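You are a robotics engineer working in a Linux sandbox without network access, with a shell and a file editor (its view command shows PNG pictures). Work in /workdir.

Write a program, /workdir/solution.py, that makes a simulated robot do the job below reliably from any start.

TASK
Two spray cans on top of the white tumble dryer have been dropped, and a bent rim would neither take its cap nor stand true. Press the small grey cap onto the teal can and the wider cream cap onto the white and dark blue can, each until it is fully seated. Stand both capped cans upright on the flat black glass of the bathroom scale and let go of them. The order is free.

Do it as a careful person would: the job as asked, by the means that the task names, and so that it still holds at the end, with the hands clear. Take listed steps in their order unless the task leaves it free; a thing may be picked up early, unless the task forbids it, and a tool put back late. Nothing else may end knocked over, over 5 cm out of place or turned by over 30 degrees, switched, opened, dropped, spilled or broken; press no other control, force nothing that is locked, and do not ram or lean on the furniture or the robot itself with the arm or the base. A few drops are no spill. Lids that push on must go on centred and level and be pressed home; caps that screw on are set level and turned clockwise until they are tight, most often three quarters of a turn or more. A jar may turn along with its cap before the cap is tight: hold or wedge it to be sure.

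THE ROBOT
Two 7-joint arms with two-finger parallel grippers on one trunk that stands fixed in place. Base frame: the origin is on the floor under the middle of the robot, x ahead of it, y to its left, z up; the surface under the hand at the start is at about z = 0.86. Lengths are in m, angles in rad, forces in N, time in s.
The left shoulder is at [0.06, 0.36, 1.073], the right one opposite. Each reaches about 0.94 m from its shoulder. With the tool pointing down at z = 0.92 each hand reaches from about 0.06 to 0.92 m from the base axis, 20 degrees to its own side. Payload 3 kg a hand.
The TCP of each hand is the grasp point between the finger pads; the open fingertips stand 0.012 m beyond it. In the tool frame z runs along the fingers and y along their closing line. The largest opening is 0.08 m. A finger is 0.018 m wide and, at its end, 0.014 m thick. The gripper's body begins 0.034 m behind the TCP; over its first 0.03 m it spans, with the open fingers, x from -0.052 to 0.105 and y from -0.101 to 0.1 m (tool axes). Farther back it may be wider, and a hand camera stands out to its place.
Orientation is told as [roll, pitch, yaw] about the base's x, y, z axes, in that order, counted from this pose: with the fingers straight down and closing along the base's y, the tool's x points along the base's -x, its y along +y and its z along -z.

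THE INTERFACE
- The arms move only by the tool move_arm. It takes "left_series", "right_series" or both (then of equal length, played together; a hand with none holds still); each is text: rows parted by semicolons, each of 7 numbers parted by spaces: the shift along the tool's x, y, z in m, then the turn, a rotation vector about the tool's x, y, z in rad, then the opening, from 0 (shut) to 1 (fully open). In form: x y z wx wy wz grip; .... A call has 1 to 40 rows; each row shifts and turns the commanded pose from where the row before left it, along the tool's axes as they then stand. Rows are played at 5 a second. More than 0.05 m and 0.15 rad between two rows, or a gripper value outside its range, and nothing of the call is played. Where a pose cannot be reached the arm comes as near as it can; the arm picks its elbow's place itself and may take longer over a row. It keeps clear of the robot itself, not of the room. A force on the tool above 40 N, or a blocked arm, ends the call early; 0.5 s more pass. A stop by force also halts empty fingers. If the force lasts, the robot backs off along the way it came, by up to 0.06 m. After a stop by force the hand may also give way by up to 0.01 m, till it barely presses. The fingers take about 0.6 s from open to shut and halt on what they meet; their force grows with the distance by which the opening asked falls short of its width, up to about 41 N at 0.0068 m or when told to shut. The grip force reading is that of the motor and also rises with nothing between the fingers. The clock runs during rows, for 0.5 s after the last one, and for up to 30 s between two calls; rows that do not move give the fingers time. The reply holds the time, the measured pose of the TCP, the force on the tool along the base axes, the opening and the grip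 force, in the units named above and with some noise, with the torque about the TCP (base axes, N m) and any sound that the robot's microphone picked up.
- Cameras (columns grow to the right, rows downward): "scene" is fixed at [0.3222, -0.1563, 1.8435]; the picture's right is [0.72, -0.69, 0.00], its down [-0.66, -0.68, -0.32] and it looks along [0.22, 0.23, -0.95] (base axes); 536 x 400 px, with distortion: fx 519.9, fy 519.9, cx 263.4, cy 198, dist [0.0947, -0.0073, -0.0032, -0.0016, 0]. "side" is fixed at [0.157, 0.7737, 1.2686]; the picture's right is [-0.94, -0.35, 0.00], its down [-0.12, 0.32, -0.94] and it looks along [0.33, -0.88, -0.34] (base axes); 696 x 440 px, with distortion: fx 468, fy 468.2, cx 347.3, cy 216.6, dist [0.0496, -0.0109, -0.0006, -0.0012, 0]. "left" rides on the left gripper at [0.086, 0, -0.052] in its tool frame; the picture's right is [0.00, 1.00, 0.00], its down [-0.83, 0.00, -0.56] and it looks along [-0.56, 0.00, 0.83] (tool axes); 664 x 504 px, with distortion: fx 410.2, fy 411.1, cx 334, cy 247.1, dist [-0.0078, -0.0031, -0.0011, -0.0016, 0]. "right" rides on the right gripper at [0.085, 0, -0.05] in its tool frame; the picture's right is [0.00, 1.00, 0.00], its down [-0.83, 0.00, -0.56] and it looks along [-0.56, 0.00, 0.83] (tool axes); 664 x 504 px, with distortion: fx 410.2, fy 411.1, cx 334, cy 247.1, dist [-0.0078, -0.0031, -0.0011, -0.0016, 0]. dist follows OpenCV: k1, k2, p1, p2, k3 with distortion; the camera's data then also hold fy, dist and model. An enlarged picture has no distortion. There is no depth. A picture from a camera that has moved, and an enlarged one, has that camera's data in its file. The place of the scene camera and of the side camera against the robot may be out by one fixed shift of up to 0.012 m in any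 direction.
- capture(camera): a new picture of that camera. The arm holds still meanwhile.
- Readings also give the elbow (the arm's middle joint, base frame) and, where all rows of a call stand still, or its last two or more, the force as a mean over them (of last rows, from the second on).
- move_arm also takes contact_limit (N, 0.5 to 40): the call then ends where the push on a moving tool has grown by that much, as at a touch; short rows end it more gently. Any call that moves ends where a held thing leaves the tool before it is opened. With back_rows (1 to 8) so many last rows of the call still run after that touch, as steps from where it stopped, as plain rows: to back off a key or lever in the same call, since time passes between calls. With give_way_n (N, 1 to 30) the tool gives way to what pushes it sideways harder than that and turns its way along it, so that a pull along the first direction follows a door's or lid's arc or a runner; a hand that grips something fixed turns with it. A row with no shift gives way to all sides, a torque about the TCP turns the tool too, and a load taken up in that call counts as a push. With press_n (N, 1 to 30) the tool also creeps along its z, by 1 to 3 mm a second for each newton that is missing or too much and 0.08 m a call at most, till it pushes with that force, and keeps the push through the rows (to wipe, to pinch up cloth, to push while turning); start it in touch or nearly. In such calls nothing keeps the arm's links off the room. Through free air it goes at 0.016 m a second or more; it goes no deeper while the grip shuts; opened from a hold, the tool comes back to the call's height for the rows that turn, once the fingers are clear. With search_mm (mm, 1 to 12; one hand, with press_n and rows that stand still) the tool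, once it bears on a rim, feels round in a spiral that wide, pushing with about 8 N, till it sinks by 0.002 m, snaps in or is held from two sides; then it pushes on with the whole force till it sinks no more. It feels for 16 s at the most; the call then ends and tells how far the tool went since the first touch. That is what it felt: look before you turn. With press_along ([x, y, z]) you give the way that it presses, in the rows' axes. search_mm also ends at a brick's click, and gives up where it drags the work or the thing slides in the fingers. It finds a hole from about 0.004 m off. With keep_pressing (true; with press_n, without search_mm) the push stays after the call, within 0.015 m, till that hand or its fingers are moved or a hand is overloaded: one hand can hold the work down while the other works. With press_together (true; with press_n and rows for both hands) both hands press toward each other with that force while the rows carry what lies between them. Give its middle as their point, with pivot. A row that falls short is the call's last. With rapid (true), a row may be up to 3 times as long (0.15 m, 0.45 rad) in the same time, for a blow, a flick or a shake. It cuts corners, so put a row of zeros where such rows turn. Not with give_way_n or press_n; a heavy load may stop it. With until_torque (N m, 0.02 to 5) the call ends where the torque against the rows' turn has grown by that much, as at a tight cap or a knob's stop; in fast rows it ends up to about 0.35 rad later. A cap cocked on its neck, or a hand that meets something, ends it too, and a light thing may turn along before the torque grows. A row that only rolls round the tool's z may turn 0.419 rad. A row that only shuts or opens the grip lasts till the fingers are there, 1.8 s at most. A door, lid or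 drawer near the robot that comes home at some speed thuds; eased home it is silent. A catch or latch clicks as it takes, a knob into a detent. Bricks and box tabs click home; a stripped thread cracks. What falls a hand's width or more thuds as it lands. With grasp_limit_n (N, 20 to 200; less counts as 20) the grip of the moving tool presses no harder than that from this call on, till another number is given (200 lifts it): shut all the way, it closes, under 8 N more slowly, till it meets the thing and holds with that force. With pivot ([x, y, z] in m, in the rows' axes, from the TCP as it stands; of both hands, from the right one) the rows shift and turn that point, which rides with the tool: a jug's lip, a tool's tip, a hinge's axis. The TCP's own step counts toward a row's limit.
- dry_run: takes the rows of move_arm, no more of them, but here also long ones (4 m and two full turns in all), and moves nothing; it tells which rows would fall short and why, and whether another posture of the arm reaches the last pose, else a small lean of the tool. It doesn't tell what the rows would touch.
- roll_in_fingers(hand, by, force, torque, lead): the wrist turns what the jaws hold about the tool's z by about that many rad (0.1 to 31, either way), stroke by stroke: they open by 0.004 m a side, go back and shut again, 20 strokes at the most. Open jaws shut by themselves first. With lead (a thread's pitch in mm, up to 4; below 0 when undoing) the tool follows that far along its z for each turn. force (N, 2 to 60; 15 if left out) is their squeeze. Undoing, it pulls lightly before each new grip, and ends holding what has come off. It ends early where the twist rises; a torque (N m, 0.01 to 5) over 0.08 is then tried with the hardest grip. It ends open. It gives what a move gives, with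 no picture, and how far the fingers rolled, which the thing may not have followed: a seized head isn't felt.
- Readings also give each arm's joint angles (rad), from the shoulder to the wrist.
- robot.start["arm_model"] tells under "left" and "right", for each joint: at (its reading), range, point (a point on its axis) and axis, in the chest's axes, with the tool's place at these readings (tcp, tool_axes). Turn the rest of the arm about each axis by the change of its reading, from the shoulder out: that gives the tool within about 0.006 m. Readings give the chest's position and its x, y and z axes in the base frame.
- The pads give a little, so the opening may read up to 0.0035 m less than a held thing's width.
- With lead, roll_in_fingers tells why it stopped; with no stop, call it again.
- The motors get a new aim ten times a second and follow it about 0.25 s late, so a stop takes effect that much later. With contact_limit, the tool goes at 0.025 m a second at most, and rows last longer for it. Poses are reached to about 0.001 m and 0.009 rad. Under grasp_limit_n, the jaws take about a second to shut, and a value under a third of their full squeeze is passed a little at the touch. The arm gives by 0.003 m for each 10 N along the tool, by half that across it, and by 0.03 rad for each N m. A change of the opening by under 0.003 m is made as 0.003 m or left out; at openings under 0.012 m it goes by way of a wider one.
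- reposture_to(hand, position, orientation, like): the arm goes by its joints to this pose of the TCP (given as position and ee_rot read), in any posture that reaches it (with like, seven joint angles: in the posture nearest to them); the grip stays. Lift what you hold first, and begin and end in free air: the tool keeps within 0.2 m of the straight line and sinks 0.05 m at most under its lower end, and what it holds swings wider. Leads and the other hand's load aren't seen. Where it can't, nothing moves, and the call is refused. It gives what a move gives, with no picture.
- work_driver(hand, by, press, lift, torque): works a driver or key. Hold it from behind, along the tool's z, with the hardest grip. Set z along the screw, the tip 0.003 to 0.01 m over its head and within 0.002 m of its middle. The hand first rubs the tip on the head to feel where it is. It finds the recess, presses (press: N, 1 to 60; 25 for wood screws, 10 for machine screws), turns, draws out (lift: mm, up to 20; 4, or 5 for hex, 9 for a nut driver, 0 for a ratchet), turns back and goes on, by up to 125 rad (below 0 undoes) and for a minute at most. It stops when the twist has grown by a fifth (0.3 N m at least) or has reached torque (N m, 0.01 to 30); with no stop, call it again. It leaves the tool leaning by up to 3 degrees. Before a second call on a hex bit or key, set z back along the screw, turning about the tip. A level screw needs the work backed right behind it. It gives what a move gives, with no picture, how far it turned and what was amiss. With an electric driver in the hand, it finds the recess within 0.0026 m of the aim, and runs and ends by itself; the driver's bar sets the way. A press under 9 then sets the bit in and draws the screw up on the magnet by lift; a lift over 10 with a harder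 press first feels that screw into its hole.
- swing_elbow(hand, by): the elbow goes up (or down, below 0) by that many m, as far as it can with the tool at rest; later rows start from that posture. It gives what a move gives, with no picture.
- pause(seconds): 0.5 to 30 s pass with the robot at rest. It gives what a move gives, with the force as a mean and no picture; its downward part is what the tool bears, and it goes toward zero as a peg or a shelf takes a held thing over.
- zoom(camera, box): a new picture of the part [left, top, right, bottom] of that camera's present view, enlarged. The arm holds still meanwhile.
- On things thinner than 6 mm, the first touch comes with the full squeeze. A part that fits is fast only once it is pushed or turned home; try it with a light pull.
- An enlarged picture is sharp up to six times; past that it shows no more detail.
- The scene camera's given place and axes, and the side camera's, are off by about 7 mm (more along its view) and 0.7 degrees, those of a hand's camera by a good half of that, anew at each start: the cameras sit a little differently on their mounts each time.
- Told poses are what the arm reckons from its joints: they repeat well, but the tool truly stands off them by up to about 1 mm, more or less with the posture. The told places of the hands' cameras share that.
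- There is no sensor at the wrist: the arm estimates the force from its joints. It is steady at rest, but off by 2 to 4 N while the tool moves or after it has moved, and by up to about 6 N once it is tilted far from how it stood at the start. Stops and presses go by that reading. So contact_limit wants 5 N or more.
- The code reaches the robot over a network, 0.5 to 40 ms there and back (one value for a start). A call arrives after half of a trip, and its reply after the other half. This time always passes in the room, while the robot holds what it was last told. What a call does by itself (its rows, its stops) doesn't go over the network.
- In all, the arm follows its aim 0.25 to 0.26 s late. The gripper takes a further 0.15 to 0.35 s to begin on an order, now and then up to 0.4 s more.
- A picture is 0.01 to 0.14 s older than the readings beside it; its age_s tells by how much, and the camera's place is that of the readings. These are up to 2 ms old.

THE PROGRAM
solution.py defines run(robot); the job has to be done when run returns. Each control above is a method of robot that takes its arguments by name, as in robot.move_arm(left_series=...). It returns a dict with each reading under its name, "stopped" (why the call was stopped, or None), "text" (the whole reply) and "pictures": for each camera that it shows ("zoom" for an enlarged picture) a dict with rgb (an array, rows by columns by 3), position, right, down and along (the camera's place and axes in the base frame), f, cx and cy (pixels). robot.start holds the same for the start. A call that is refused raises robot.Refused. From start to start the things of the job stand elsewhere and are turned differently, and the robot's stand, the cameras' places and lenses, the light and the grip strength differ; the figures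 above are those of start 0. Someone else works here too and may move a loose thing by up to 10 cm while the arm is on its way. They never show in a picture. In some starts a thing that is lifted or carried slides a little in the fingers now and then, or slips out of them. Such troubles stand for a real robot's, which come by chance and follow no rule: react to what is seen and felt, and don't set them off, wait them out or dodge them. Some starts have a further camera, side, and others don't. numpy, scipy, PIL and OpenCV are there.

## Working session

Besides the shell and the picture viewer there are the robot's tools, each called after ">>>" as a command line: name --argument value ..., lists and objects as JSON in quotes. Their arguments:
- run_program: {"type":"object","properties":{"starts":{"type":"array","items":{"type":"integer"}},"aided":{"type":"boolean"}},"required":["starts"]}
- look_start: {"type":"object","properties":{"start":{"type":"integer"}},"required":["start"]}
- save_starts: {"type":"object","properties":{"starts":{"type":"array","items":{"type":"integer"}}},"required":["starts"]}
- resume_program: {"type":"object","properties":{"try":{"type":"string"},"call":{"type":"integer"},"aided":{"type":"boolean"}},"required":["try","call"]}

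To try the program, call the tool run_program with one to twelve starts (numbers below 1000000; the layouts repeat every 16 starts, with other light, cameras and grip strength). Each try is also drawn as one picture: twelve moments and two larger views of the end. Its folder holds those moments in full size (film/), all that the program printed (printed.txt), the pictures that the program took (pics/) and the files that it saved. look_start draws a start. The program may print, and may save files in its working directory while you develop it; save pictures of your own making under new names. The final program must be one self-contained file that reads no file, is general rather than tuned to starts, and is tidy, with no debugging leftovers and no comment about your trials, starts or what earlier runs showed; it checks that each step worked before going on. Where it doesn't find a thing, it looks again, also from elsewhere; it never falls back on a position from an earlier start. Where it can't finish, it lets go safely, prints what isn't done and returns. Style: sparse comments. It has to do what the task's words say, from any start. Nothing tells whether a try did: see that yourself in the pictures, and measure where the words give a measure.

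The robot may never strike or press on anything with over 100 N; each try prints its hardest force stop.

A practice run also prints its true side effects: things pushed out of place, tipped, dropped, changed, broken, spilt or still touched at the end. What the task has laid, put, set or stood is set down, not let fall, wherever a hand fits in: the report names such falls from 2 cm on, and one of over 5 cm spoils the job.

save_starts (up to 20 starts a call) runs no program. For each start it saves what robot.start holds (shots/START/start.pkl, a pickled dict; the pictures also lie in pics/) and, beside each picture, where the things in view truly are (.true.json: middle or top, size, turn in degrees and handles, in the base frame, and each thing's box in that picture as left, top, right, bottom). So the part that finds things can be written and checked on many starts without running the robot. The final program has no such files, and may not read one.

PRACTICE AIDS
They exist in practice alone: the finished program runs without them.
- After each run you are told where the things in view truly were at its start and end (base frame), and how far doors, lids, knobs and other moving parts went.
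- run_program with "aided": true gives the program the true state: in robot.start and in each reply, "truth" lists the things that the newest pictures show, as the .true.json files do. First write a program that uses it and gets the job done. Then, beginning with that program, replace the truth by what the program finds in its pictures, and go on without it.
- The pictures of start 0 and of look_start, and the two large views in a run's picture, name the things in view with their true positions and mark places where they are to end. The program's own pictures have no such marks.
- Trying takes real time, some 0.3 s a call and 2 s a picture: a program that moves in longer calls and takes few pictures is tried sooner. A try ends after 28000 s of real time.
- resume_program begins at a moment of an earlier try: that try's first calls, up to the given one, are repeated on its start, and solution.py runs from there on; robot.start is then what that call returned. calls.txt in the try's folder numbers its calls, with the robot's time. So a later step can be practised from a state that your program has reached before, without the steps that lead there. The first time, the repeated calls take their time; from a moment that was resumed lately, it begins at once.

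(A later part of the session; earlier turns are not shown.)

View /workdir/m.png

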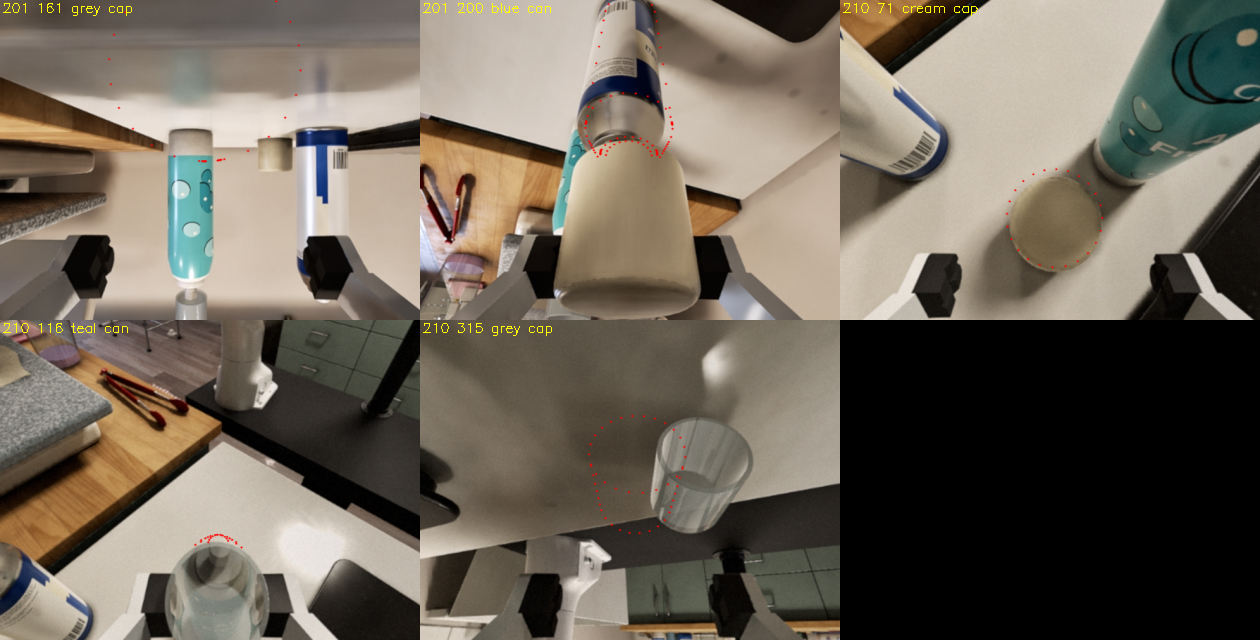

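```bash
cd /workdir; ls; wc -l src/*; cat build.py; cat rep.py
```

```text
a.txt
b.txt
base.py
build.py
cal0.py
cal1.py
cal2.py
col0.py
col1.py
data.py
ev1.py
ev2.py
ev3.py
ev4.py
ev5.py
ev6.py
ev7.py
ev8.py
ev9.py
grid.py
lay.py
lay2.py
ld.py
m.png
m2.png
m_left.png
m_right.png
m_scene.png
m_side.png
mont.py
ov.py
ov2.py
pads.npy
pics
prof.py
rep.py
runs
shots
slides.py
sm.pkl
smp.py
solution.py
src
src_v1
start0
t1.py
t2.py
tab.py
tr.sh
v1.py
v2.py
v3.py
v4.py
v5.py
v6.py
v7.py
  101 src/body.py
   52 src/dev.py
  182 src/eyes.py
   34 src/eyes_truth.py
   56 src/h_fall.py
   45 src/h_flip.py
   19 src/h_zoom.py
  314 src/job.py
  114 src/kin.py
  364 src/plan.py
  429 src/sight.py
  164 src/world.py
 1874 total
import sys,re
mode=sys.argv[1]
mods=['kin','world','plan','body']+(['eyes_truth'] if mode=='truth' else ['sight','eyes'])+['job']+([] if mode=='final' else ['dev'])+sys.argv[2:]
local=('kin','world','plan','body','eyes','sight','job')
imports=[];parts=[]
for m in mods:
    out=[]
    for l in open(f'src/{m}.py').read().split('\n'):
        if re.match(r'(from|import) ',l):
            if l.split()[1] not in local and l not in imports: imports.append(l)
        else: out.append(l)
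    parts.append('\n'.join(out).strip('\n'))
std=sorted(l for l in imports if l.split()[1] in('copy','collections','itertools'))
rest=sorted((l for l in imports if l not in std),key=lambda l:(l.startswith('from'),l))
head=open('src/head.txt').read() if mode=='final' else ''
open('solution.py','w').write(head+'\n'.join(sorted(std,key=lambda l:l.startswith('from')))+'\n\n'+'\n'.join(rest)+'\n\n'+'\n\n\n'.join(parts)+'\n')
import sys,re,glob
# short report: python rep.py 015 [v]
for r in sorted(glob.glob(f'runs/{sys.argv[1]}*')):
    try: L=open(r+'/trace.txt').read().split('\n')
    except OSError: print(r,'no trace'); continue
    o=[];worst=0;touch=0
    for l in L:
        if l.startswith(('    NEXT_STEP (','    ONWARD (')):
            m=re.match(r"\s+(\w)\w+ \('(\w)\w+ (\w+)', '(\w)\w+', (-?\d+)",l); o.append(('' if m[1]=='N' else '>>')+m[2]+m[3]+':'+m[4]+m[5])
        elif l.startswith(('Setback','Not done')): o.append('['+l.replace('Setback: ','')[:70]+']')
        elif 'heard' in l: o.append('*'+re.search(r"heard: (\w+)",l)[1]+(re.search(r"F \[[^]]*, (-?\d+)",l)[1] if 'snap' in l else ''))
        elif l.startswith('    SURVEY') and "'missing', []" not in l: o.append('miss'+re.search(r"'missing', (\[[^]]*\])",l)[1])
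        elif l.startswith('    HELD'):
            m=re.search(r"'d', \[([^]]*)\]",l)
            if not m: o.append('held?')
            elif max(abs(float(v)) for v in m[1].split(','))>3: o.append('slid['+m[1]+']')
        if ' lower/move' in l or 'cap/lower/move' in l: o.append('retry')
        if l.startswith(('    CHECK','    HELD')):
            m=re.search(r" e\[([^]]*)\]",l)
            if m: worst=max(worst,*[abs(float(v)) for v in m[1].split(',')[:2]])
    print(r[5:],' '.join(o),'| err',worst,L[-2])
```

```bash
cd /workdir; cat src/kin.py src/world.py
```

```text
import numpy as np
from scipy.spatial.transform import Rotation as Rot

UP = np.array([0.0, 0.0, 1.0])
DOWN_TOOL = np.diag([-1.0, 1.0, -1.0])
HANDS = ("right", "left")


def unit(v):
    return v / (np.linalg.norm(v, axis=-1, keepdims=True) + 1e-12)


def turn(rotvec):
    return Rot.from_rotvec(rotvec).as_matrix()


def heading(yaw):
    yaw = np.asarray(yaw, float)
    return np.stack([np.cos(yaw), np.sin(yaw), 0 * yaw], -1)


def tool_axes(pose):
    """A pose is (x, y, z, yaw, lean): the fingers lean toward the yaw and close on a level line."""
    ahead, lean = heading(pose[..., 3]), pose[..., 4:5]
    return np.stack([-ahead * np.cos(lean) - UP * np.sin(lean), np.cross(UP, ahead),
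                     ahead * np.sin(lean) - UP * np.cos(lean)], -1)


def shifted(pose, shift):
    return pose + np.r_[shift, 0, 0]


def hand_balls():
    """The gripper as balls (x, y, z, radius) in the tool frame, without its fingers."""
    balls = [(0, y, -0.056, 0.024) for y in np.linspace(-0.081, 0.081, 9)]
    balls += [(0, y, -0.084, 0.029) for y in np.linspace(-0.077, 0.077, 7)]
    balls += [(x, y, -0.042, 0.009) for x in (-0.013, 0.013) for y in (-0.094, -0.03, 0, 0.03, 0.094)]
    balls += [(-0.04, y, z, 0.015) for y in (-0.007, 0.007) for z in (-0.053, -0.074)]
    balls += [(0.094, 0, -0.066, 0.021), (0.068, 0, -0.08, 0.012), (0.046, 0, -0.091, 0.012)]
    balls += [(x, y, -0.128, 0.024) for x in (-0.02, 0.02) for y in (-0.074, -0.05, 0.05, 0.074)]
    balls += [(0, 0, -0.125, 0.047), (0, 0, -0.155, 0.047)]
    return np.array(balls)


def finger_balls(gap):
    return np.array([(0, s * (gap / 2 + y), z, r) for s in (-1, 1)
                     for y, z, r in ((0.007, 0.003, 0.0105), (0.009, -0.01, 0.011), (0.018, -0.025, 0.013))])


class Arm:
    """Kinematics of one arm, for many postures at a time."""

    def __init__(self, start, hand):
        model = start["arm_model"][hand]
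        chest, axes = np.array(start["chest position"]), np.array(start["chest axes"])
        self.side = 1 if hand == "left" else -1
        self.at = np.array(model["at"])
        self.low, self.high = np.array(model["range"]).T
        self.point = np.array(model["point"]) @ axes + chest
        self.axis = unit(np.array(model["axis"]) @ axes)
        self.tcp = np.array(model["tcp"]) @ axes + chest
        self.tool = Rot.from_matrix((np.array(model["tool_axes"]) @ axes).T).as_matrix()
        self.shoulder, elbow, wrist = self.point[1], self.point[3], self.point[4]
        fore = self.axis[4] * np.sign(self.axis[4] @ (wrist - elbow))
        inner, out = -self.side * self.axis[5], self.tool[:, 2]
        across = self.tcp - wrist - out * (out @ (self.tcp - wrist))
        links = [(2, self.point[2] * k + self.shoulder * (1 - k), 0.085) for k in (0.3, 0.65)]
        links += [(2, elbow, 0.1)] + [(3, wrist - k * fore, 0.07) for k in (0.34, 0.28, 0.22)]
        links += [(4, wrist - a * fore + b * inner, r) for a, b, r in (
            (0.18, 0.04, 0.055), (0.14, 0.07, 0.045), (0.1, 0.085, 0.042), (0.055, 0.09, 0.045),
            (0, 0.08, 0.058), (0, 0.035, 0.054))]
        links += [(5, wrist + a * across + b * out, r) for a, b, r in (
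            (0, 0, 0.06), (0.5, 0, 0.055), (1, 0.015, 0.052), (1, -0.025, 0.052))]
        links += [(5, wrist + across + 0.02 * d - 0.057 * out, 0.032) for d in (inner, -inner, unit(across), -unit(across))]
        links += [(5, wrist + a * across - 0.025 * inner, r) for a, r in ((0, 0.056), (0.5, 0.042))]
        self.link = np.array([k for k, _, _ in links])
        self.centre = np.array([c for _, c, _ in links])
        self.radius = np.array([r for _, _, r in links])

    def frames(self, q):
        rots, shifts = [], []
        rot, shift = np.eye(3)[None], np.zeros((1, 3))
        for j in range(7):
            angle, k = (q[:, j] - self.at[j])[:, None, None], np.cross(np.eye(3), self.axis[j])
            step = np.eye(3) + np.sin(angle) * k + (1 - np.cos(angle)) * (k @ k)
            shift = shift + (rot @ (self.point[j] - step @ self.point[j])[..., None])[..., 0]
            rot = rot @ step
            rots.append(rot)
            shifts.append(shift)
        return np.stack(rots, 1), np.stack(shifts, 1)

    def balls(self, q):
        rots, shifts = self.frames(q)
        return (rots[:, self.link] @ self.centre[..., None])[..., 0] + shifts[:, self.link]

    def solve(self, q, poses, rounds):
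        """Least joint motion from q toward the poses; gives the joints and what is missing."""
        p, rot = poses[:, :3], tool_axes(poses)
        for _ in range(rounds):
            rots, shifts = self.frames(q)
            tcp = rots[:, 6] @ self.tcp + shifts[:, 6]
            axis = (rots @ self.axis[..., None])[..., 0]
            point = (rots @ self.point[..., None])[..., 0] + shifts
            jac = np.concatenate([np.cross(axis, tcp[:, None] - point), 0.3 * axis], 2)
            twist = 0.5 * np.cross(rots[:, 6] @ self.tool, rot, axis=1).sum(2)
            error = np.concatenate([p - tcp, 0.3 * twist], 1)
            ease = 0.15 * (np.maximum(0, self.low + 0.2 - q) - np.maximum(0, q - self.high + 0.2))
            rest = error - (ease[:, None] @ jac)[:, 0]
            gain = np.linalg.solve(jac.transpose(0, 2, 1) @ jac + 3e-4 * np.eye(6), rest[..., None])
            step = ease + (jac @ gain)[..., 0]
            step /= np.maximum(1, np.abs(step).max(1, keepdims=True) / 0.4)
            q = np.clip(q + step, self.low, self.high)
            q[:, 3] = np.maximum(q[:, 3], 0.55)
        return q, np.linalg.norm(error, axis=1)
import copy
from kin import *

# Outlines as (height, radius) from the foot up.
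SHAPES = {
    "teal can": [(0, 0.027), (0.150, 0.027), (0.166, 0.0225), (0.172, 0.019), (0.172, 0.0165),
                 (0.180, 0.0165), (0.180, 0.007), (0.199, 0.007)],
    "blue can": [(0, 0.0285), (0.162, 0.0285), (0.183, 0.016), (0.183, 0.008), (0.195, 0.008)],
    "cream cap": [(0, 0.0285), (0.052, 0.0285)],
    "grey cap": [(0, 0.019), (0.041, 0.019)],
}
CAP_OF = {"teal can": "grey cap", "blue can": "cream cap"}
CAN_OF = {cap: can for can, cap in CAP_OF.items()}
SEAT = {"teal can": 0.1724, "blue can": 0.164}
SHOULDER = {"teal can": 0.150, "blue can": 0.162}
DRYER_HALF, DRYER_HEIGHT = np.array([0.288, 0.299]), 0.85
SCALE_HALF, SCALE_HEIGHT = 0.15, 0.024
# Boxes to keep off, from the middle of the dryer's top: counter, press, wall, shelf and its bracket.
FURNITURE = np.array([
    [(-0.32, -2, -1), (0.32, -0.32, 0.04)], [(-0.32, -2, 0), (-0.09, -0.72, 0.25)],
    [(-0.14, -1.1, 0), (0.32, -0.40, 0.13)], [(0.09, -1.1, 0), (0.32, -0.41, 0.32)],
    [(0.03, -1.1, 0.3), (0.32, -0.41, 0.52)], [(0.32, -2, -1), (1, 2, 2)],
    [(0.12, -2, 0.545), (0.32, 0.19, 1.5)], [(0.16, -0.025, 0.49), (0.32, 0.005, 0.55)],
    [(0.24, -0.025, 0.43), (0.32, 0.005, 0.5)]])
FLOOR_SLACK = 0.02


def radius_of(name):
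    return SHAPES[name][0][1]


def height_of(name):
    return SHAPES[name][-1][0]


def box_distance(points, low, high):
    out = np.abs(points - (np.add(low, high) / 2).astype(points.dtype)) - (np.subtract(high, low) / 2)
    x, y, z = out[..., 0], out[..., 1], out[..., 2]
    inside = np.minimum(np.maximum(np.maximum(x, y), z), 0)
    return np.sqrt(np.maximum(x, 0) ** 2 + np.maximum(y, 0) ** 2 + np.maximum(z, 0) ** 2) + inside


def cylinder_distance(points, foot, axis, radius, length):
    offset = points - foot
    along = offset @ axis
    out = np.sqrt(np.maximum(np.einsum("...i,...i", offset, offset) - along ** 2, 0)) - radius
    along = np.abs(along - length / 2) - length / 2
    return np.hypot(np.maximum(out, 0), np.maximum(along, 0)) + np.minimum(np.maximum(out, along), 0)


class Place:
    """Where a round thing is: the middle of its foot (a cap's open end) and its axis."""

    def __init__(self, foot, axis=UP):
        self.foot, self.axis = np.array(foot, float), np.array(axis, float)

    def at(self, height):
        return self.foot + height * self.axis

    @property
    def upright(self):
        return self.axis[2] > 0.9

    @property
    def lying(self):
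        return abs(self.axis[2]) < 0.5


class Slab:
    """A level rectangle: the middle of its top and its turn."""

    def __init__(self, top, yaw):
        self.top, self.yaw = np.array(top, float), yaw
        self.axes = turn(yaw * UP)

    def local(self, points):
        return (points - self.top) @ self.axes

    def point(self, x, y):
        return self.top + self.axes @ (x, y, 0)


class World:
    """What is known of the room. A seated cap is part of its can."""

    def __init__(self):
        self.dryer = self.scale = None
        self.places = {}
        self.capped = set()

    def after(self, name, place):
        """The world as it would be with the thing at that place (None: lifted out)."""
        other = copy.copy(self)
        other.places = {n: p for n, p in self.places.items() if n != name}
        other.capped = set(self.capped)
        if place is not None:
            other.places[name] = place
        return other

    def after_capping(self, can):
        other = self.after(CAP_OF[can], None)
        other.capped.add(can)
        return other

    def height(self, name):
        return SEAT[name] + height_of(CAP_OF[name]) if name in self.capped else height_of(name)

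    def solids(self, name):
        if name in CAN_OF:
            return [(radius_of(name), height_of(name))]
        neck = radius_of(CAP_OF[name]) if name in self.capped else 0.017
        return [(radius_of(name), SEAT[name]), (neck, self.height(name))]

    def off_scale(self, points):
        """Level distance from the scale's edge, below 0 over the scale."""
        flat = self.scale.local(points) * (1, 1, 0)
        return box_distance(flat, (-SCALE_HALF, -SCALE_HALF, -1), (SCALE_HALF, SCALE_HALF, 1))

    def floor(self, point):
        return np.where(self.off_scale(point) < 0, self.scale.top[2], self.dryer.top[2])

    def base(self, name, points):
        """The height at which a thing would rest at these points; a cap may rest loose on its can."""
        can = self.places.get(CAN_OF.get(name))
        if can is None or not can.upright:
            return self.floor(points)
        perched = np.linalg.norm((points - can.foot)[..., :2], axis=-1) < 0.012
        return np.where(perched, can.foot[2] + SEAT[CAN_OF[name]] + 0.002, self.floor(points))

    def under(self, name, place):
        """The can that a cap at that place is on, as a tuple of one name or none."""
        return (CAN_OF[name],) if name in CAN_OF and place.foot[2] > self.dryer.top[2] + 0.1 else ()

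    def bears(self, name, foot):
        """Whether a thing can stand there, clear of the scale's and the dryer's edges."""
        margin = radius_of(name) + 0.01
        return abs(self.off_scale(foot)) > margin and (np.abs(self.dryer.local(foot)[:2]) < DRYER_HALF - margin).all()

    def on_glass(self, name):
        place = self.places[name]
        x, y, _ = self.scale.local(place.foot)
        return place.upright and -0.1 < x < 0.063 and abs(y) < 0.11

    def finished(self, can):
        return can in self.capped and can in self.places and self.on_glass(can)

    def room_gap(self, points, radii):
        """Room between balls and the furniture; the known tops below may be passed more closely."""
        local = self.dryer.local(points)
        gap = box_distance(local, (*-DRYER_HALF, -1), (*DRYER_HALF, 0))
        scale = box_distance(self.scale.local(points), (-SCALE_HALF, -SCALE_HALF, -1), (SCALE_HALF, SCALE_HALF, 0))
        gap = np.minimum(gap, scale) - radii
        gap += np.clip(2 * gap, 0, FLOOR_SLACK)
        for low, high in FURNITURE:
            gap = np.minimum(gap, box_distance(local, low, high) - radii)
        return gap

    def things_distance(self, points, skip=()):
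        distance = np.ones(points.shape[:-1])
        for name, place in self.places.items():
            if name not in skip:
                for radius, length in self.solids(name):
                    distance = np.minimum(distance, cylinder_distance(points, place.foot, place.axis, radius, length))
        return distance
```

```bash
cd /workdir; cat src/plan.py src/body.py
```

```text
from collections import namedtuple
from world import *

# A grip's angle is the hand's lean when the held thing stands upright.
STANDING_GRIPS = np.radians([0, 15, -15, -25, -35, -45, -55])
FALLEN_GRIPS = np.radians([25, 35, 45, 55, 70, -65, -75, 90, -90, 115, -110, 130, 145, -150, -165])
GRIPS = np.r_[STANDING_GRIPS, FALLEN_GRIPS]
PALM = 0.0295
NARROW, ROOMY = 0.006, 0.035
CARRY_GAP = 0.019
NO_WAY = 100.0

Hold = namedtuple("Hold", "name foot axis")
Step = namedtuple("Step", "cost name hand grip pick put goal")


def grip_height(world, name, grip):
    """How far from its foot a thing is taken, so that the palm stays off it; nan where it cannot be."""
    sin, cos = np.abs(np.sin(grip)), np.maximum(np.abs(np.cos(grip)), 1e-3)
    if name in CAP_OF and name not in world.capped:
        height = np.max([h - (PALM - r * sin) / cos for h, r in SHAPES[name][1:]], 0)
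        height = np.maximum(height, SHOULDER[name] - 0.02)
        return np.where((height < SHOULDER[name] + 0.003) & (np.abs(grip) < 1.6), height, np.nan)
    cap = CAP_OF.get(name, name)
    depth = np.clip((PALM - radius_of(cap) * sin) / cos, 0.009, 0.4 * height_of(cap) if cap == name else 0.025)
    return np.where(np.cos(grip) > -0.01, world.height(name) - depth, depth if cap == name else np.nan)


def hold_of(world, name, grip):
    axis = np.array([-np.sin(grip), 0, -np.cos(grip)])
    return Hold(name, -grip_height(world, name, grip) * axis, axis)


def held_place(hold, position, axes):
    return Place(position + axes @ hold.foot, axes @ hold.axis)


def load_balls(world, hold):
    across = np.cross(hold.axis, (0, 1, 0))
    ring = [np.cos(a) * across + np.sin(a) * np.array([0, 1, 0]) for a in np.arange(10) * np.pi / 5] + [np.zeros(3)]
    levels = np.linspace(0.004, world.height(hold.name) - 0.004, 2 if hold.name in CAN_OF else 5)
    return np.array([(*(hold.foot + h * hold.axis + (radius_of(hold.name) - 0.003) * d), 0.004)
                     for h in levels for d in ring])


def path_length(path):
    step = np.diff(path, axis=-2)
    return np.linalg.norm(step[..., :3], axis=-1) + 0.12 * np.linalg.norm(step[..., 3:], axis=-1)


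def resample(corners, count):
    corners = np.array(corners)
    run = np.r_[0, np.cumsum(path_length(corners) + 1e-9)]
    marks = np.linspace(0, run[-1], count)
    return np.stack([np.interp(marks, run, corners[:, k]) for k in range(5)], 1)


class Planner:
    """Finds grips, places and paths that both arms can do without touching anything."""

    def __init__(self, start):
        self.arms = {hand: Arm(start, hand) for hand in HANDS}
        self.park = {"right": np.array([0.33, -0.40, 1.30, 0.85, 0.35]),
                     "left": np.array([0.33, 0.56, 1.30, -0.85, 0.35])}
        self.hub = {"right": np.array([0.44, -0.14, 1.20, 0.5, 0.0]),
                    "left": np.array([0.44, 0.22, 1.20, -0.35, 0.0])}
        self.posture, self.parked = {}, {}
        for hand, arm in self.arms.items():
            self.posture[hand] = self.follow(hand, arm.at, start_pose(start, hand), self.hub[hand][None])[0][0]
            q = self.follow(hand, self.posture[hand], self.hub[hand], self.park[hand][None])[0]
            balls, radii = self.body(hand, q, self.park[hand][None], hand_balls()[::3] + (0, 0, 0, 0.015))
            self.parked[hand] = balls[0], radii
        self.known, self.failed = {}, []
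        self.random = np.random.default_rng(0)

    def follow(self, hand, q, start, goals):
        q = np.tile(q, (len(goals), 1))
        for share in np.linspace(0, 1, 10)[1:]:
            q, miss = self.arms[hand].solve(q, start + share * (goals - start), 8 if share == 1 else 1)
        return q, miss

    def body(self, hand, q, poses, tool):
        arm = self.arms[hand]
        carried = poses[:, None, :3] + tool[:, :3] @ tool_axes(poses).transpose(0, 2, 1)
        return np.concatenate([arm.balls(q), carried], 1), np.r_[arm.radius, tool[:, 3]]

    def fixed_gap(self, world, hand, balls, radii):
        """Room between the body and the furniture or the parked arm; the arm's links count as thicker."""
        links = len(self.arms[hand].radius)
        gap = world.room_gap(balls, radii).min(1)
        centres, sizes = self.parked[HANDS[hand == "right"]]
        some = np.r_[:links, links:len(radii):4]
        flat = balls[:, some]
        apart = (flat ** 2).sum(-1)[..., None] + (centres ** 2).sum(-1) - 2 * flat @ centres.T
        return np.minimum(gap, (np.sqrt(np.maximum(apart, 0)) - sizes - radii[some, None]).min((1, 2)) - 0.02)

    def strain(self, hand, q):
        arm = self.arms[hand]
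        spare = np.minimum(q - arm.low, arm.high - q).min(1)
        return 4 * np.maximum(0, 0.3 - spare) + 1.5 * np.maximum(0, 0.95 - q[:, 3]) + 0.3 * np.abs(q[:, 4])

    def ways(self, world, name, place, grips):
        """Every pose of either hand that holds the thing at that place and that the room allows."""
        key = (name, name in world.capped, len(grips), *np.round(place.foot / 0.004), *np.round(place.axis, 1),
               *np.round(world.scale.top / 0.01))
            self.known[key] = {hand: self.hand_ways(world, hand, name, place, grips) for hand in HANDS}

    def hand_ways(self, world, hand, name, place, grips):
        arm = self.arms[hand]
        bearing = np.arctan2(*(place.foot - arm.shoulder)[1::-1])
        if place.lying:
            yaws = np.arctan2(place.axis[1], place.axis[0]) + np.pi * np.arange(-2, 3)
        else:
            yaws = bearing - arm.side * np.arange(-1.8, 4.0, 0.26)
        yaw, index = [a.ravel() for a in np.meshgrid(yaws, np.arange(len(grips)))]
        pitch = np.arctan2(heading(yaw) @ place.axis, place.axis[2])
        lean = (grips[index] - pitch + np.pi) % (2 * np.pi) - np.pi
        poses = np.c_[place.foot + grip_height(world, name, grips[index])[:, None] * place.axis, yaw, lean]
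        wrist = poses[:, :3] - 0.207 * tool_axes(poses)[..., 2]
        keep = (np.abs(lean) < 1.6) & (np.linalg.norm(wrist - arm.shoulder, axis=1) < 0.79)
        keep &= np.abs(-arm.side * (yaw - bearing) - 1.0) < 3.2
        poses, index = poses[keep], index[keep]
        q, miss = self.follow(hand, self.posture[hand], self.hub[hand], poses)
        keep = (miss < 0.001) & (np.minimum(q - arm.low, arm.high - q).min(1) > 0.08) & (q[:, 3] > 0.62)
        poses, index, q = poses[keep], index[keep], q[keep]
        balls, radii = self.body(hand, q, poses, np.r_[hand_balls(), finger_balls(opening_for(name))])
        raised = poses + (0, 0, 0.06, 0, 0)
        q_up, miss = arm.solve(q, raised, 5)
        gap = np.minimum(self.fixed_gap(world, hand, balls, radii),
                         self.fixed_gap(world, hand, *self.body(hand, q_up, raised, hand_balls())))
        cost = self.strain(hand, q) + 2 * np.maximum(0, 0.85 - q_up[:, 3]) + 0.8 * np.abs(poses[:, 4]) ** 1.5
        cost += 0.06 * np.abs(poses[:, 3] - bearing) + 0.3 * np.abs(q[:, 2] - self.posture[hand][2])
        keep = (gap > NARROW) & (miss < 0.001)
        return index[keep], poses[keep], balls[keep], radii, gap[keep], cost[keep]

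    def rated(self, world, name, place, grips):
        """For each hand and grip: the poses at that place, with their costs, cheapest first."""
        result = {}
        for hand, (index, poses, balls, radii, gap, cost) in self.ways(world, name, place, grips).items():
            if len(index):
                gap = np.minimum(gap, (world.things_distance(balls, (name, *world.under(name, place))) - radii).min(1))
                cost = cost + 5 * np.maximum(0, 1 - gap / ROOMY) ** 2
                cost += [self.shunned(name, hand, pose) for pose in poses]
                for k in np.argsort(cost):
                    if gap[k] > NARROW:
                        result.setdefault((hand, index[k]), []).append((cost[k], poses[k]))
        return result

    def shunned(self, name, hand, pose):
        """The cost of a pose that is like one of a step that failed."""
        return sum(0.6 for step in self.failed for other in (step.pick, step.put)
                   if (step.name, step.hand) == (name, hand) and (np.abs(pose - other) < (0.03, 0.03, 0.03, 0.4, 0.2)).all())

    def transfers(self, world, name, goals):
        """Ways to take a thing to one of the goals (a place and its own cost), cheapest first."""
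        here = world.places[name]
        fallen = not (here.upright and all(goal.upright for goal, _ in goals))
        grips = GRIPS if fallen or (name in CAP_OF and name not in world.capped) else STANDING_GRIPS
        picks = self.rated(world, name, here, grips)
        steps = []
        for goal, extra in goals if picks else ():
            for (hand, k), puts in self.rated(world, name, goal, grips).items():
                for first, pick in picks.get((hand, k), [])[:3]:
                    for second, put in puts[:3]:
                        cost = first + second + extra + 0.15 * abs(put[3] - pick[3])
                        steps.append(Step(cost, name, hand, grips[k], pick, put, goal))
        return sorted(steps, key=lambda step: step.cost)

    def free(self, world, name, place):
        middle = place.at(np.linspace(0, world.height(name), 5)[:, None])
        return world.things_distance(middle, (name,)).min() - radius_of(name)

    def goals(self, world, name, here):
        """Where the job wants a thing: a cap on its can, a capped can on the glass."""
        if name in CAN_OF:
            can = world.places.get(CAN_OF[name])
            return [(Place(can.at(SEAT[CAN_OF[name]])), 0)] if can and can.upright else []
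        places = [Place(world.scale.point(x, y)) for x in (-0.075, -0.02, 0.035) for y in (-0.08, 0, 0.08)]
        return [(place, 1.5 * np.linalg.norm(place.foot - here.foot)) for place in places
                if name in world.capped and self.free(world, name, place) > 0.04]

    def spots(self, world, name, here):
        """Free places on the dryer for a thing, stood up or turned if it has fallen."""
        goals = []
        for x in (-0.19, -0.1, -0.01, 0.08):
            for y in (-0.21, -0.12, -0.03, 0.08, 0.2):
                foot = world.dryer.point(x, y)
                places = [Place(foot)] if here.axis[2] > -0.5 else []
                if not here.upright and name in CAN_OF:
                    dip = 0.35 * (here.axis[2] < -0.5)
                    for axis in heading(0.6 + np.arange(6) * np.pi / 3) * np.cos(dip) - np.sin(dip) * UP:
                        top = foot + radius_of(name) * np.cos(dip) * UP + axis * (1, 1, 0) * height_of(name) / 2
                        places.append(Place(top - height_of(name) * axis, axis))
                if world.off_scale(foot) > 0.06:
                    goals += [(p, np.linalg.norm(foot - here.foot) + 20 * max(0, 0.1 - self.free(world, name, p))
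                               + 1.5 * p.lying) for p in places if self.free(world, name, p) > 0.04]
        return goals

    def deliveries(self, world, name):
        return self.transfers(world, name, self.goals(world, name, world.places[name])) if name in world.places else []

    def progress(self, world, can, deep):
        """The next steps for one can, each with the cost of finishing that can and, if deep, the other."""
        if can not in world.places or world.finished(can):
            return []
        steps = []
        if can not in world.capped:
            steps = self.deliveries(world, CAP_OF[can])
            if not steps:
                return []
            world = world.after_capping(can)
            if world.finished(can):
                return steps
        moves = self.deliveries(world, can)
        other = [name for name in CAP_OF if name != can and not world.finished(name)]
        if deep and other:
            later = {}
            for move in moves:
                if id(move.goal) not in later:
                    after = self.progress(world.after(can, move.goal), other[0], False)
                    later[id(move.goal)] = min(after[0].cost, 20) if after else 20
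            moves = sorted((m._replace(cost=m.cost + later[id(m.goal)]) for m in moves), key=lambda m: m.cost)
        if not steps:
            return moves
        return [step._replace(cost=step.cost + (moves[0].cost if moves else 30)) for step in steps]

    def choices(self, world):
        """Steps that get the job on, best first; then steps that make room for it."""
        yield from sorted((s for can in CAP_OF for s in self.progress(world, can, True)), key=lambda s: s.cost)[:60]
        steps = []
        for name in world.places:
            if world.finished(name):
                continue
            options, gain = self.transfers(world, name, self.spots(world, name, world.places[name])), {}
            for step in options:
                if id(step.goal) not in gain and len(gain) < 8:
                    after = world.after(name, step.goal)
                    gain[id(step.goal)] = min([NO_WAY] + [
                        s.cost for can in CAP_OF for s in self.progress(after, can, False)[:1]])
            steps += [s._replace(cost=s.cost + gain[id(s.goal)] + 3 * (name in CAP_OF)) for s in options
                      if gain.get(id(s.goal), NO_WAY) < NO_WAY]
        yield from sorted(steps, key=lambda s: s.cost)[:60]

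    def route(self, world, hand, q, candidates, hold=None, opening=0.08, skip=(), count=40):
        """The best of the candidate paths with the joints at its end, or None."""
        paths = np.array([resample(corners, count) for corners in candidates])
        tool = np.r_[hand_balls(), finger_balls(opening)]
        if hold:
            tool, skip = np.r_[tool, load_balls(world, hold)], (hold.name, *skip)
        q, joints, worst = np.tile(q, (len(paths), 1)), [], np.zeros(len(paths))
        for k in range(count):
            q, miss = self.arms[hand].solve(q, paths[:, k], 3)
            joints.append(q)
            worst = np.maximum(worst, miss * (k > 0))
        joints = np.stack(joints, 1)
        balls, radii = self.body(hand, joints.reshape(-1, 7), paths.reshape(-1, 5), tool)
        gap = np.minimum(self.fixed_gap(world, hand, balls, radii), (world.things_distance(balls, skip) - radii).min(1))
        gap = gap.reshape(len(paths), count)
        cost = path_length(paths).sum(1) + 3 * (np.maximum(0, 1 - gap / ROOMY) ** 2).mean(1)
        cost += np.maximum(0, 1 - gap.min(1) / ROOMY) ** 2 + 0.3 * self.strain(hand, q)
        cost[(worst > 0.003) | (gap.min(1) < np.minimum(NARROW - 0.002, gap[:, 0] - 0.001))] = NO_WAY
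        best = np.argmin(cost)
        return None if cost[best] >= NO_WAY else (np.array(candidates[best]), q[best])

    def over(self, world, hand, start, goal, varied=False):
        """Candidate paths that go up, across and down, the first and last bit plumb."""
        floor, hub = world.dryer.top[2], self.hub[hand]

        def lifted(pose, height):
            return shifted(pose, max(0, floor + height - pose[2]) * UP)

        first, last = lifted(start, 0.11), lifted(goal, 0.11)
        paths = []
        for level in (0.235, 0.265, 0.31):
            up, down = lifted(start, level), lifted(goal, level)
            middle = (up + down) / 2
            paths.append([start, up, down, goal])
            paths.append([start, up, last, goal])
            paths.append([start, first, down, goal])
            paths.append([start, up, np.r_[(middle[:2] + hub[:2]) / 2, floor + level + 0.02, middle[3:]], down, goal])
            paths.append([start, up, np.r_[hub[:2], floor + level + 0.02, middle[3], 0], down, goal])
            paths.append([start, up, np.r_[hub[:2], floor + level + 0.02, goal[3], 0], down, goal])
        if varied:
            paths = []
            for _ in range(60):
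                noise = self.random.normal(size=(3, 5)) * (0.04, 0.04, 0, 0.15, 0.15)
                up, down = [lifted(pose, self.random.uniform(0.11, 0.29)) for pose in (start, goal)]
                middle = (up + down) / 2
                middle[:2] += self.random.uniform(0, 1) * (hub[:2] - middle[:2])
                middle = lifted(middle, self.random.uniform(0.2, 0.33))
                paths.append([start, first, up + noise[0], middle + noise[1], down + noise[2], last, goal])
        return paths

    def travel(self, world, hand, q, start, goal, **body):
        return (self.route(world, hand, q, self.over(world, hand, start, goal), **body)
                or self.route(world, hand, q, self.over(world, hand, start, goal, True), **body))

    def along(self, world, hold, start, goal):
        """Candidate paths that keep an upright can just above whatever is under it."""
        line = goal[:2] - start[:2]
        aside = unit(np.array([-line[1], line[0]]))
        paths = []
        for share, off in [(0.5, 0)] + [(s, o) for s in (0.1, 0.5, 0.9) for o in (-0.16, -0.1, -0.05, 0.05, 0.1, 0.16)]:
            via = start + share * (goal - start) + np.r_[off * aside, 0, 0, 0]
            path = resample([start, via, goal], 40)
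            foot = path[:, :3] + tool_axes(path) @ hold.foot
            if (np.abs(world.dryer.local(foot)[5:, :2]) < DRYER_HALF - 0.02).all():
                floor = world.dryer.top[2] + SCALE_HEIGHT * np.clip((0.07 - world.off_scale(foot)) / 0.025, 0, 1)
                path[:, 2] += floor + CARRY_GAP - foot[:, 2]
                paths.append(np.r_[[start], path])
        return paths

    def carry(self, world, hand, q, hold, start, goal):
        """A path that ends with the held thing just above its goal."""
        body = dict(hold=hold, opening=2 * radius_of(hold.name))
        if hold.name in CAP_OF and abs(goal[4] - start[4]) < 0.3:
            paths = self.along(world, hold, start, goal)
            return self.route(world, hand, q, paths, **body) if paths else None
        return self.travel(world, hand, q, start, goal, **body)

    def next_step(self, world, joints, poses):
        """The best step whose whole path is clear, from the arms' present joints and poses."""
        tried = set()
        for step in self.choices(world):
            key = (step.name, step.hand, step.grip, id(step.goal), round(step.pick[3] / 0.5), round(step.put[3] / 0.5))
            if key in tried:
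                continue
            tried.add(key)
            name, hand, perch = step.name, step.hand, world.under(step.name, world.places[step.name])
            there = self.travel(world, hand, joints[hand], poses[hand], step.pick,
                                opening=opening_for(name), skip=(name, *perch))
            if there and (perch or self.carry(world, hand, there[1], hold_of(world, name, step.grip),
                                              step.pick, hover_for(world, step))):
                return step
        return None

    def onward(self, world, step, hold, q, pose, aside):
        """A new end for a step whose thing is in the hand: its goal as things now stand, or else a free place."""
        name, here = step.name, held_place(hold, pose[:3], tool_axes(pose))
        grip = step.hand, np.argmin(np.abs(GRIPS - step.grip))
        for goals in ([] if aside else self.goals(world, name, here), self.spots(world, name, here)):
            options = [step._replace(cost=cost + extra, put=put, goal=goal) for goal, extra in goals
                       for cost, put in self.rated(world, name, goal, GRIPS).get(grip, [])[:5]]
            for option in sorted(options, key=lambda option: option.cost)[:25]:
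                if self.carry(world, step.hand, q, hold, pose, hover_for(world, option)):
                    return option
        return None


def opening_for(name):
    return min(0.08, 2 * radius_of(name) + 0.024)


def hover_for(world, step):
    if world.under(step.name, step.goal):
        can = CAN_OF[step.name]
        return shifted(step.put, (height_of(can) - SEAT[can] + 0.022) * UP)
    return shifted(step.put, CARRY_GAP * UP)


def start_pose(reading, hand):
    return np.r_[reading[hand + "_position"], reading[hand + "_ee_rot"][2], -reading[hand + "_ee_rot"][1]]
from plan import *


class Trouble(Exception):
    """A step did not work out; the job goes on from what is then seen."""


class Body:
    """Moves the arms along paths and keeps track of the poses that they were told."""

    def __init__(self, robot):
        self.robot, self.reading = robot, robot.start
        self.pose = {hand: start_pose(robot.start, hand) for hand in HANDS}
        self.told = {hand: self.measured(hand) for hand in HANDS}
        self.opening = {hand: self.gap(hand) for hand in HANDS}
        self.hand = self.hold = None
        self.heard = ""

    def measured(self, hand):
        angles = self.reading[hand + "_ee_rot"]
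        return np.array(self.reading[hand + "_position"]), Rot.from_euler("xyz", angles).as_matrix() @ DOWN_TOOL

    def joints(self, hand):
        return np.array(self.reading[hand + "_joint angles"])

    def gap(self, hand):
        return self.reading[hand + "_finger_gap"]

    def note(self, reply):
        self.reading = reply
        self.heard += "".join(line for line in reply["text"].splitlines() if line.startswith("heard"))

    def adopt(self, hand, near):
        """Takes the measured pose for the told one."""
        position, axes = self.told[hand] = self.measured(hand)
        yaw = np.arctan2(-axes[0, 1], axes[1, 1])
        yaw += 2 * np.pi * np.round((near[3] - yaw) / (2 * np.pi))
        self.pose[hand] = np.r_[position, yaw, np.arctan2(axes[:, 2] @ heading(yaw), -axes[2, 2])]

    def play(self, hand, poses, **options):
        """Plays one row for each pose; gives why it was stopped, or None."""
        for first in range(0, len(poses), 40):
            part, rows = poses[first:first + 40], []
            position, axes = self.told[hand]
            for pose in part:
                goal = tool_axes(pose)
                rows.append([*(pose[:3] - position) @ axes, *Rot.from_matrix(axes.T @ goal).as_rotvec(),
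                             min(1, self.opening[hand] / 0.08)])
                position, axes = pose[:3], goal
            series = "; ".join(" ".join(f"{v:.6f}" for v in row) for row in rows)
            self.note(self.robot.move_arm(**{hand + "_series": series}, **options))
            self.pose[hand], self.told[hand] = part[-1].copy(), (position.copy(), axes)
            there = self.measured(hand)[0]
            if self.reading["stopped"] or np.linalg.norm(there - position) > 0.02:
                self.adopt(hand, part[np.argmin(np.linalg.norm(part[:, :3] - there, axis=1))])
                return self.reading["stopped"] or "fell short"
        return None

    def glide(self, hand, corners, pace, **options):
        """Goes through the corners at that many m a row, starting and ending softly."""
        fine = resample([self.pose[hand], *corners], 400)
        step = np.abs(np.diff(fine, axis=0))
        effort = np.r_[0, np.cumsum(np.maximum(np.linalg.norm(step[:, :3], axis=1) / pace,
                                               (step[:, 3] + step[:, 4]) / 0.11) + 1e-9)]
        count = int(np.ceil(effort[-1])) + (2 if effort[-1] > 0.5 else 0)
        weights = np.minimum(np.minimum(np.arange(1, count + 1), np.arange(count, 0, -1)), 3)
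        weights = np.r_[weights, 3][:count] / 3
        marks = np.cumsum(weights) / weights.sum() * effort[-1]
        return self.play(hand, np.stack([np.interp(marks, effort, fine[:, k]) for k in range(5)], 1), **options)

    def move(self, hand, corners, pace=0.03, trust=0.3):
        """A move through free air. What the arm then stands off corrects the told pose by the given share."""
        stopped = self.glide(hand, corners, pace)
        if stopped:
            raise Trouble(stopped)
        (position, axes), (there, turned) = self.told[hand], self.measured(hand)
        share = 1 if np.linalg.norm(there - position) > 0.002 else trust
        twist = Rot.from_matrix(turned @ axes.T).as_rotvec()
        self.told[hand] = position + share * (there - position), turn(share * twist) @ axes

    def feel(self, hand, goal, pace=0.002, limit=6):
        """Goes straight toward the goal; tells whether it touched something on the way."""
        stopped = self.glide(hand, [goal], pace, contact_limit=limit)
        if stopped and "force" not in stopped:
            raise Trouble(stopped)
        return bool(stopped)

    def press(self, hand, force):
        pose = self.pose[hand]
        down = -tool_axes(pose)[2]
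        stopped = self.play(hand, np.tile(pose, (5, 1)), press_n=force, press_along=down.tolist())
        self.adopt(hand, pose)
        if stopped and "left the tool" in stopped:
            raise Trouble(stopped)

    def wait(self, seconds):
        self.note(self.robot.pause(seconds=seconds))

    def fingers(self, hand, opening):
        self.opening[hand] = opening
        self.note(self.robot.move_arm(**{hand + "_series": f"0 0 0 0 0 0 {opening / 0.08:.4f}"}, grasp_limit_n=45))
```

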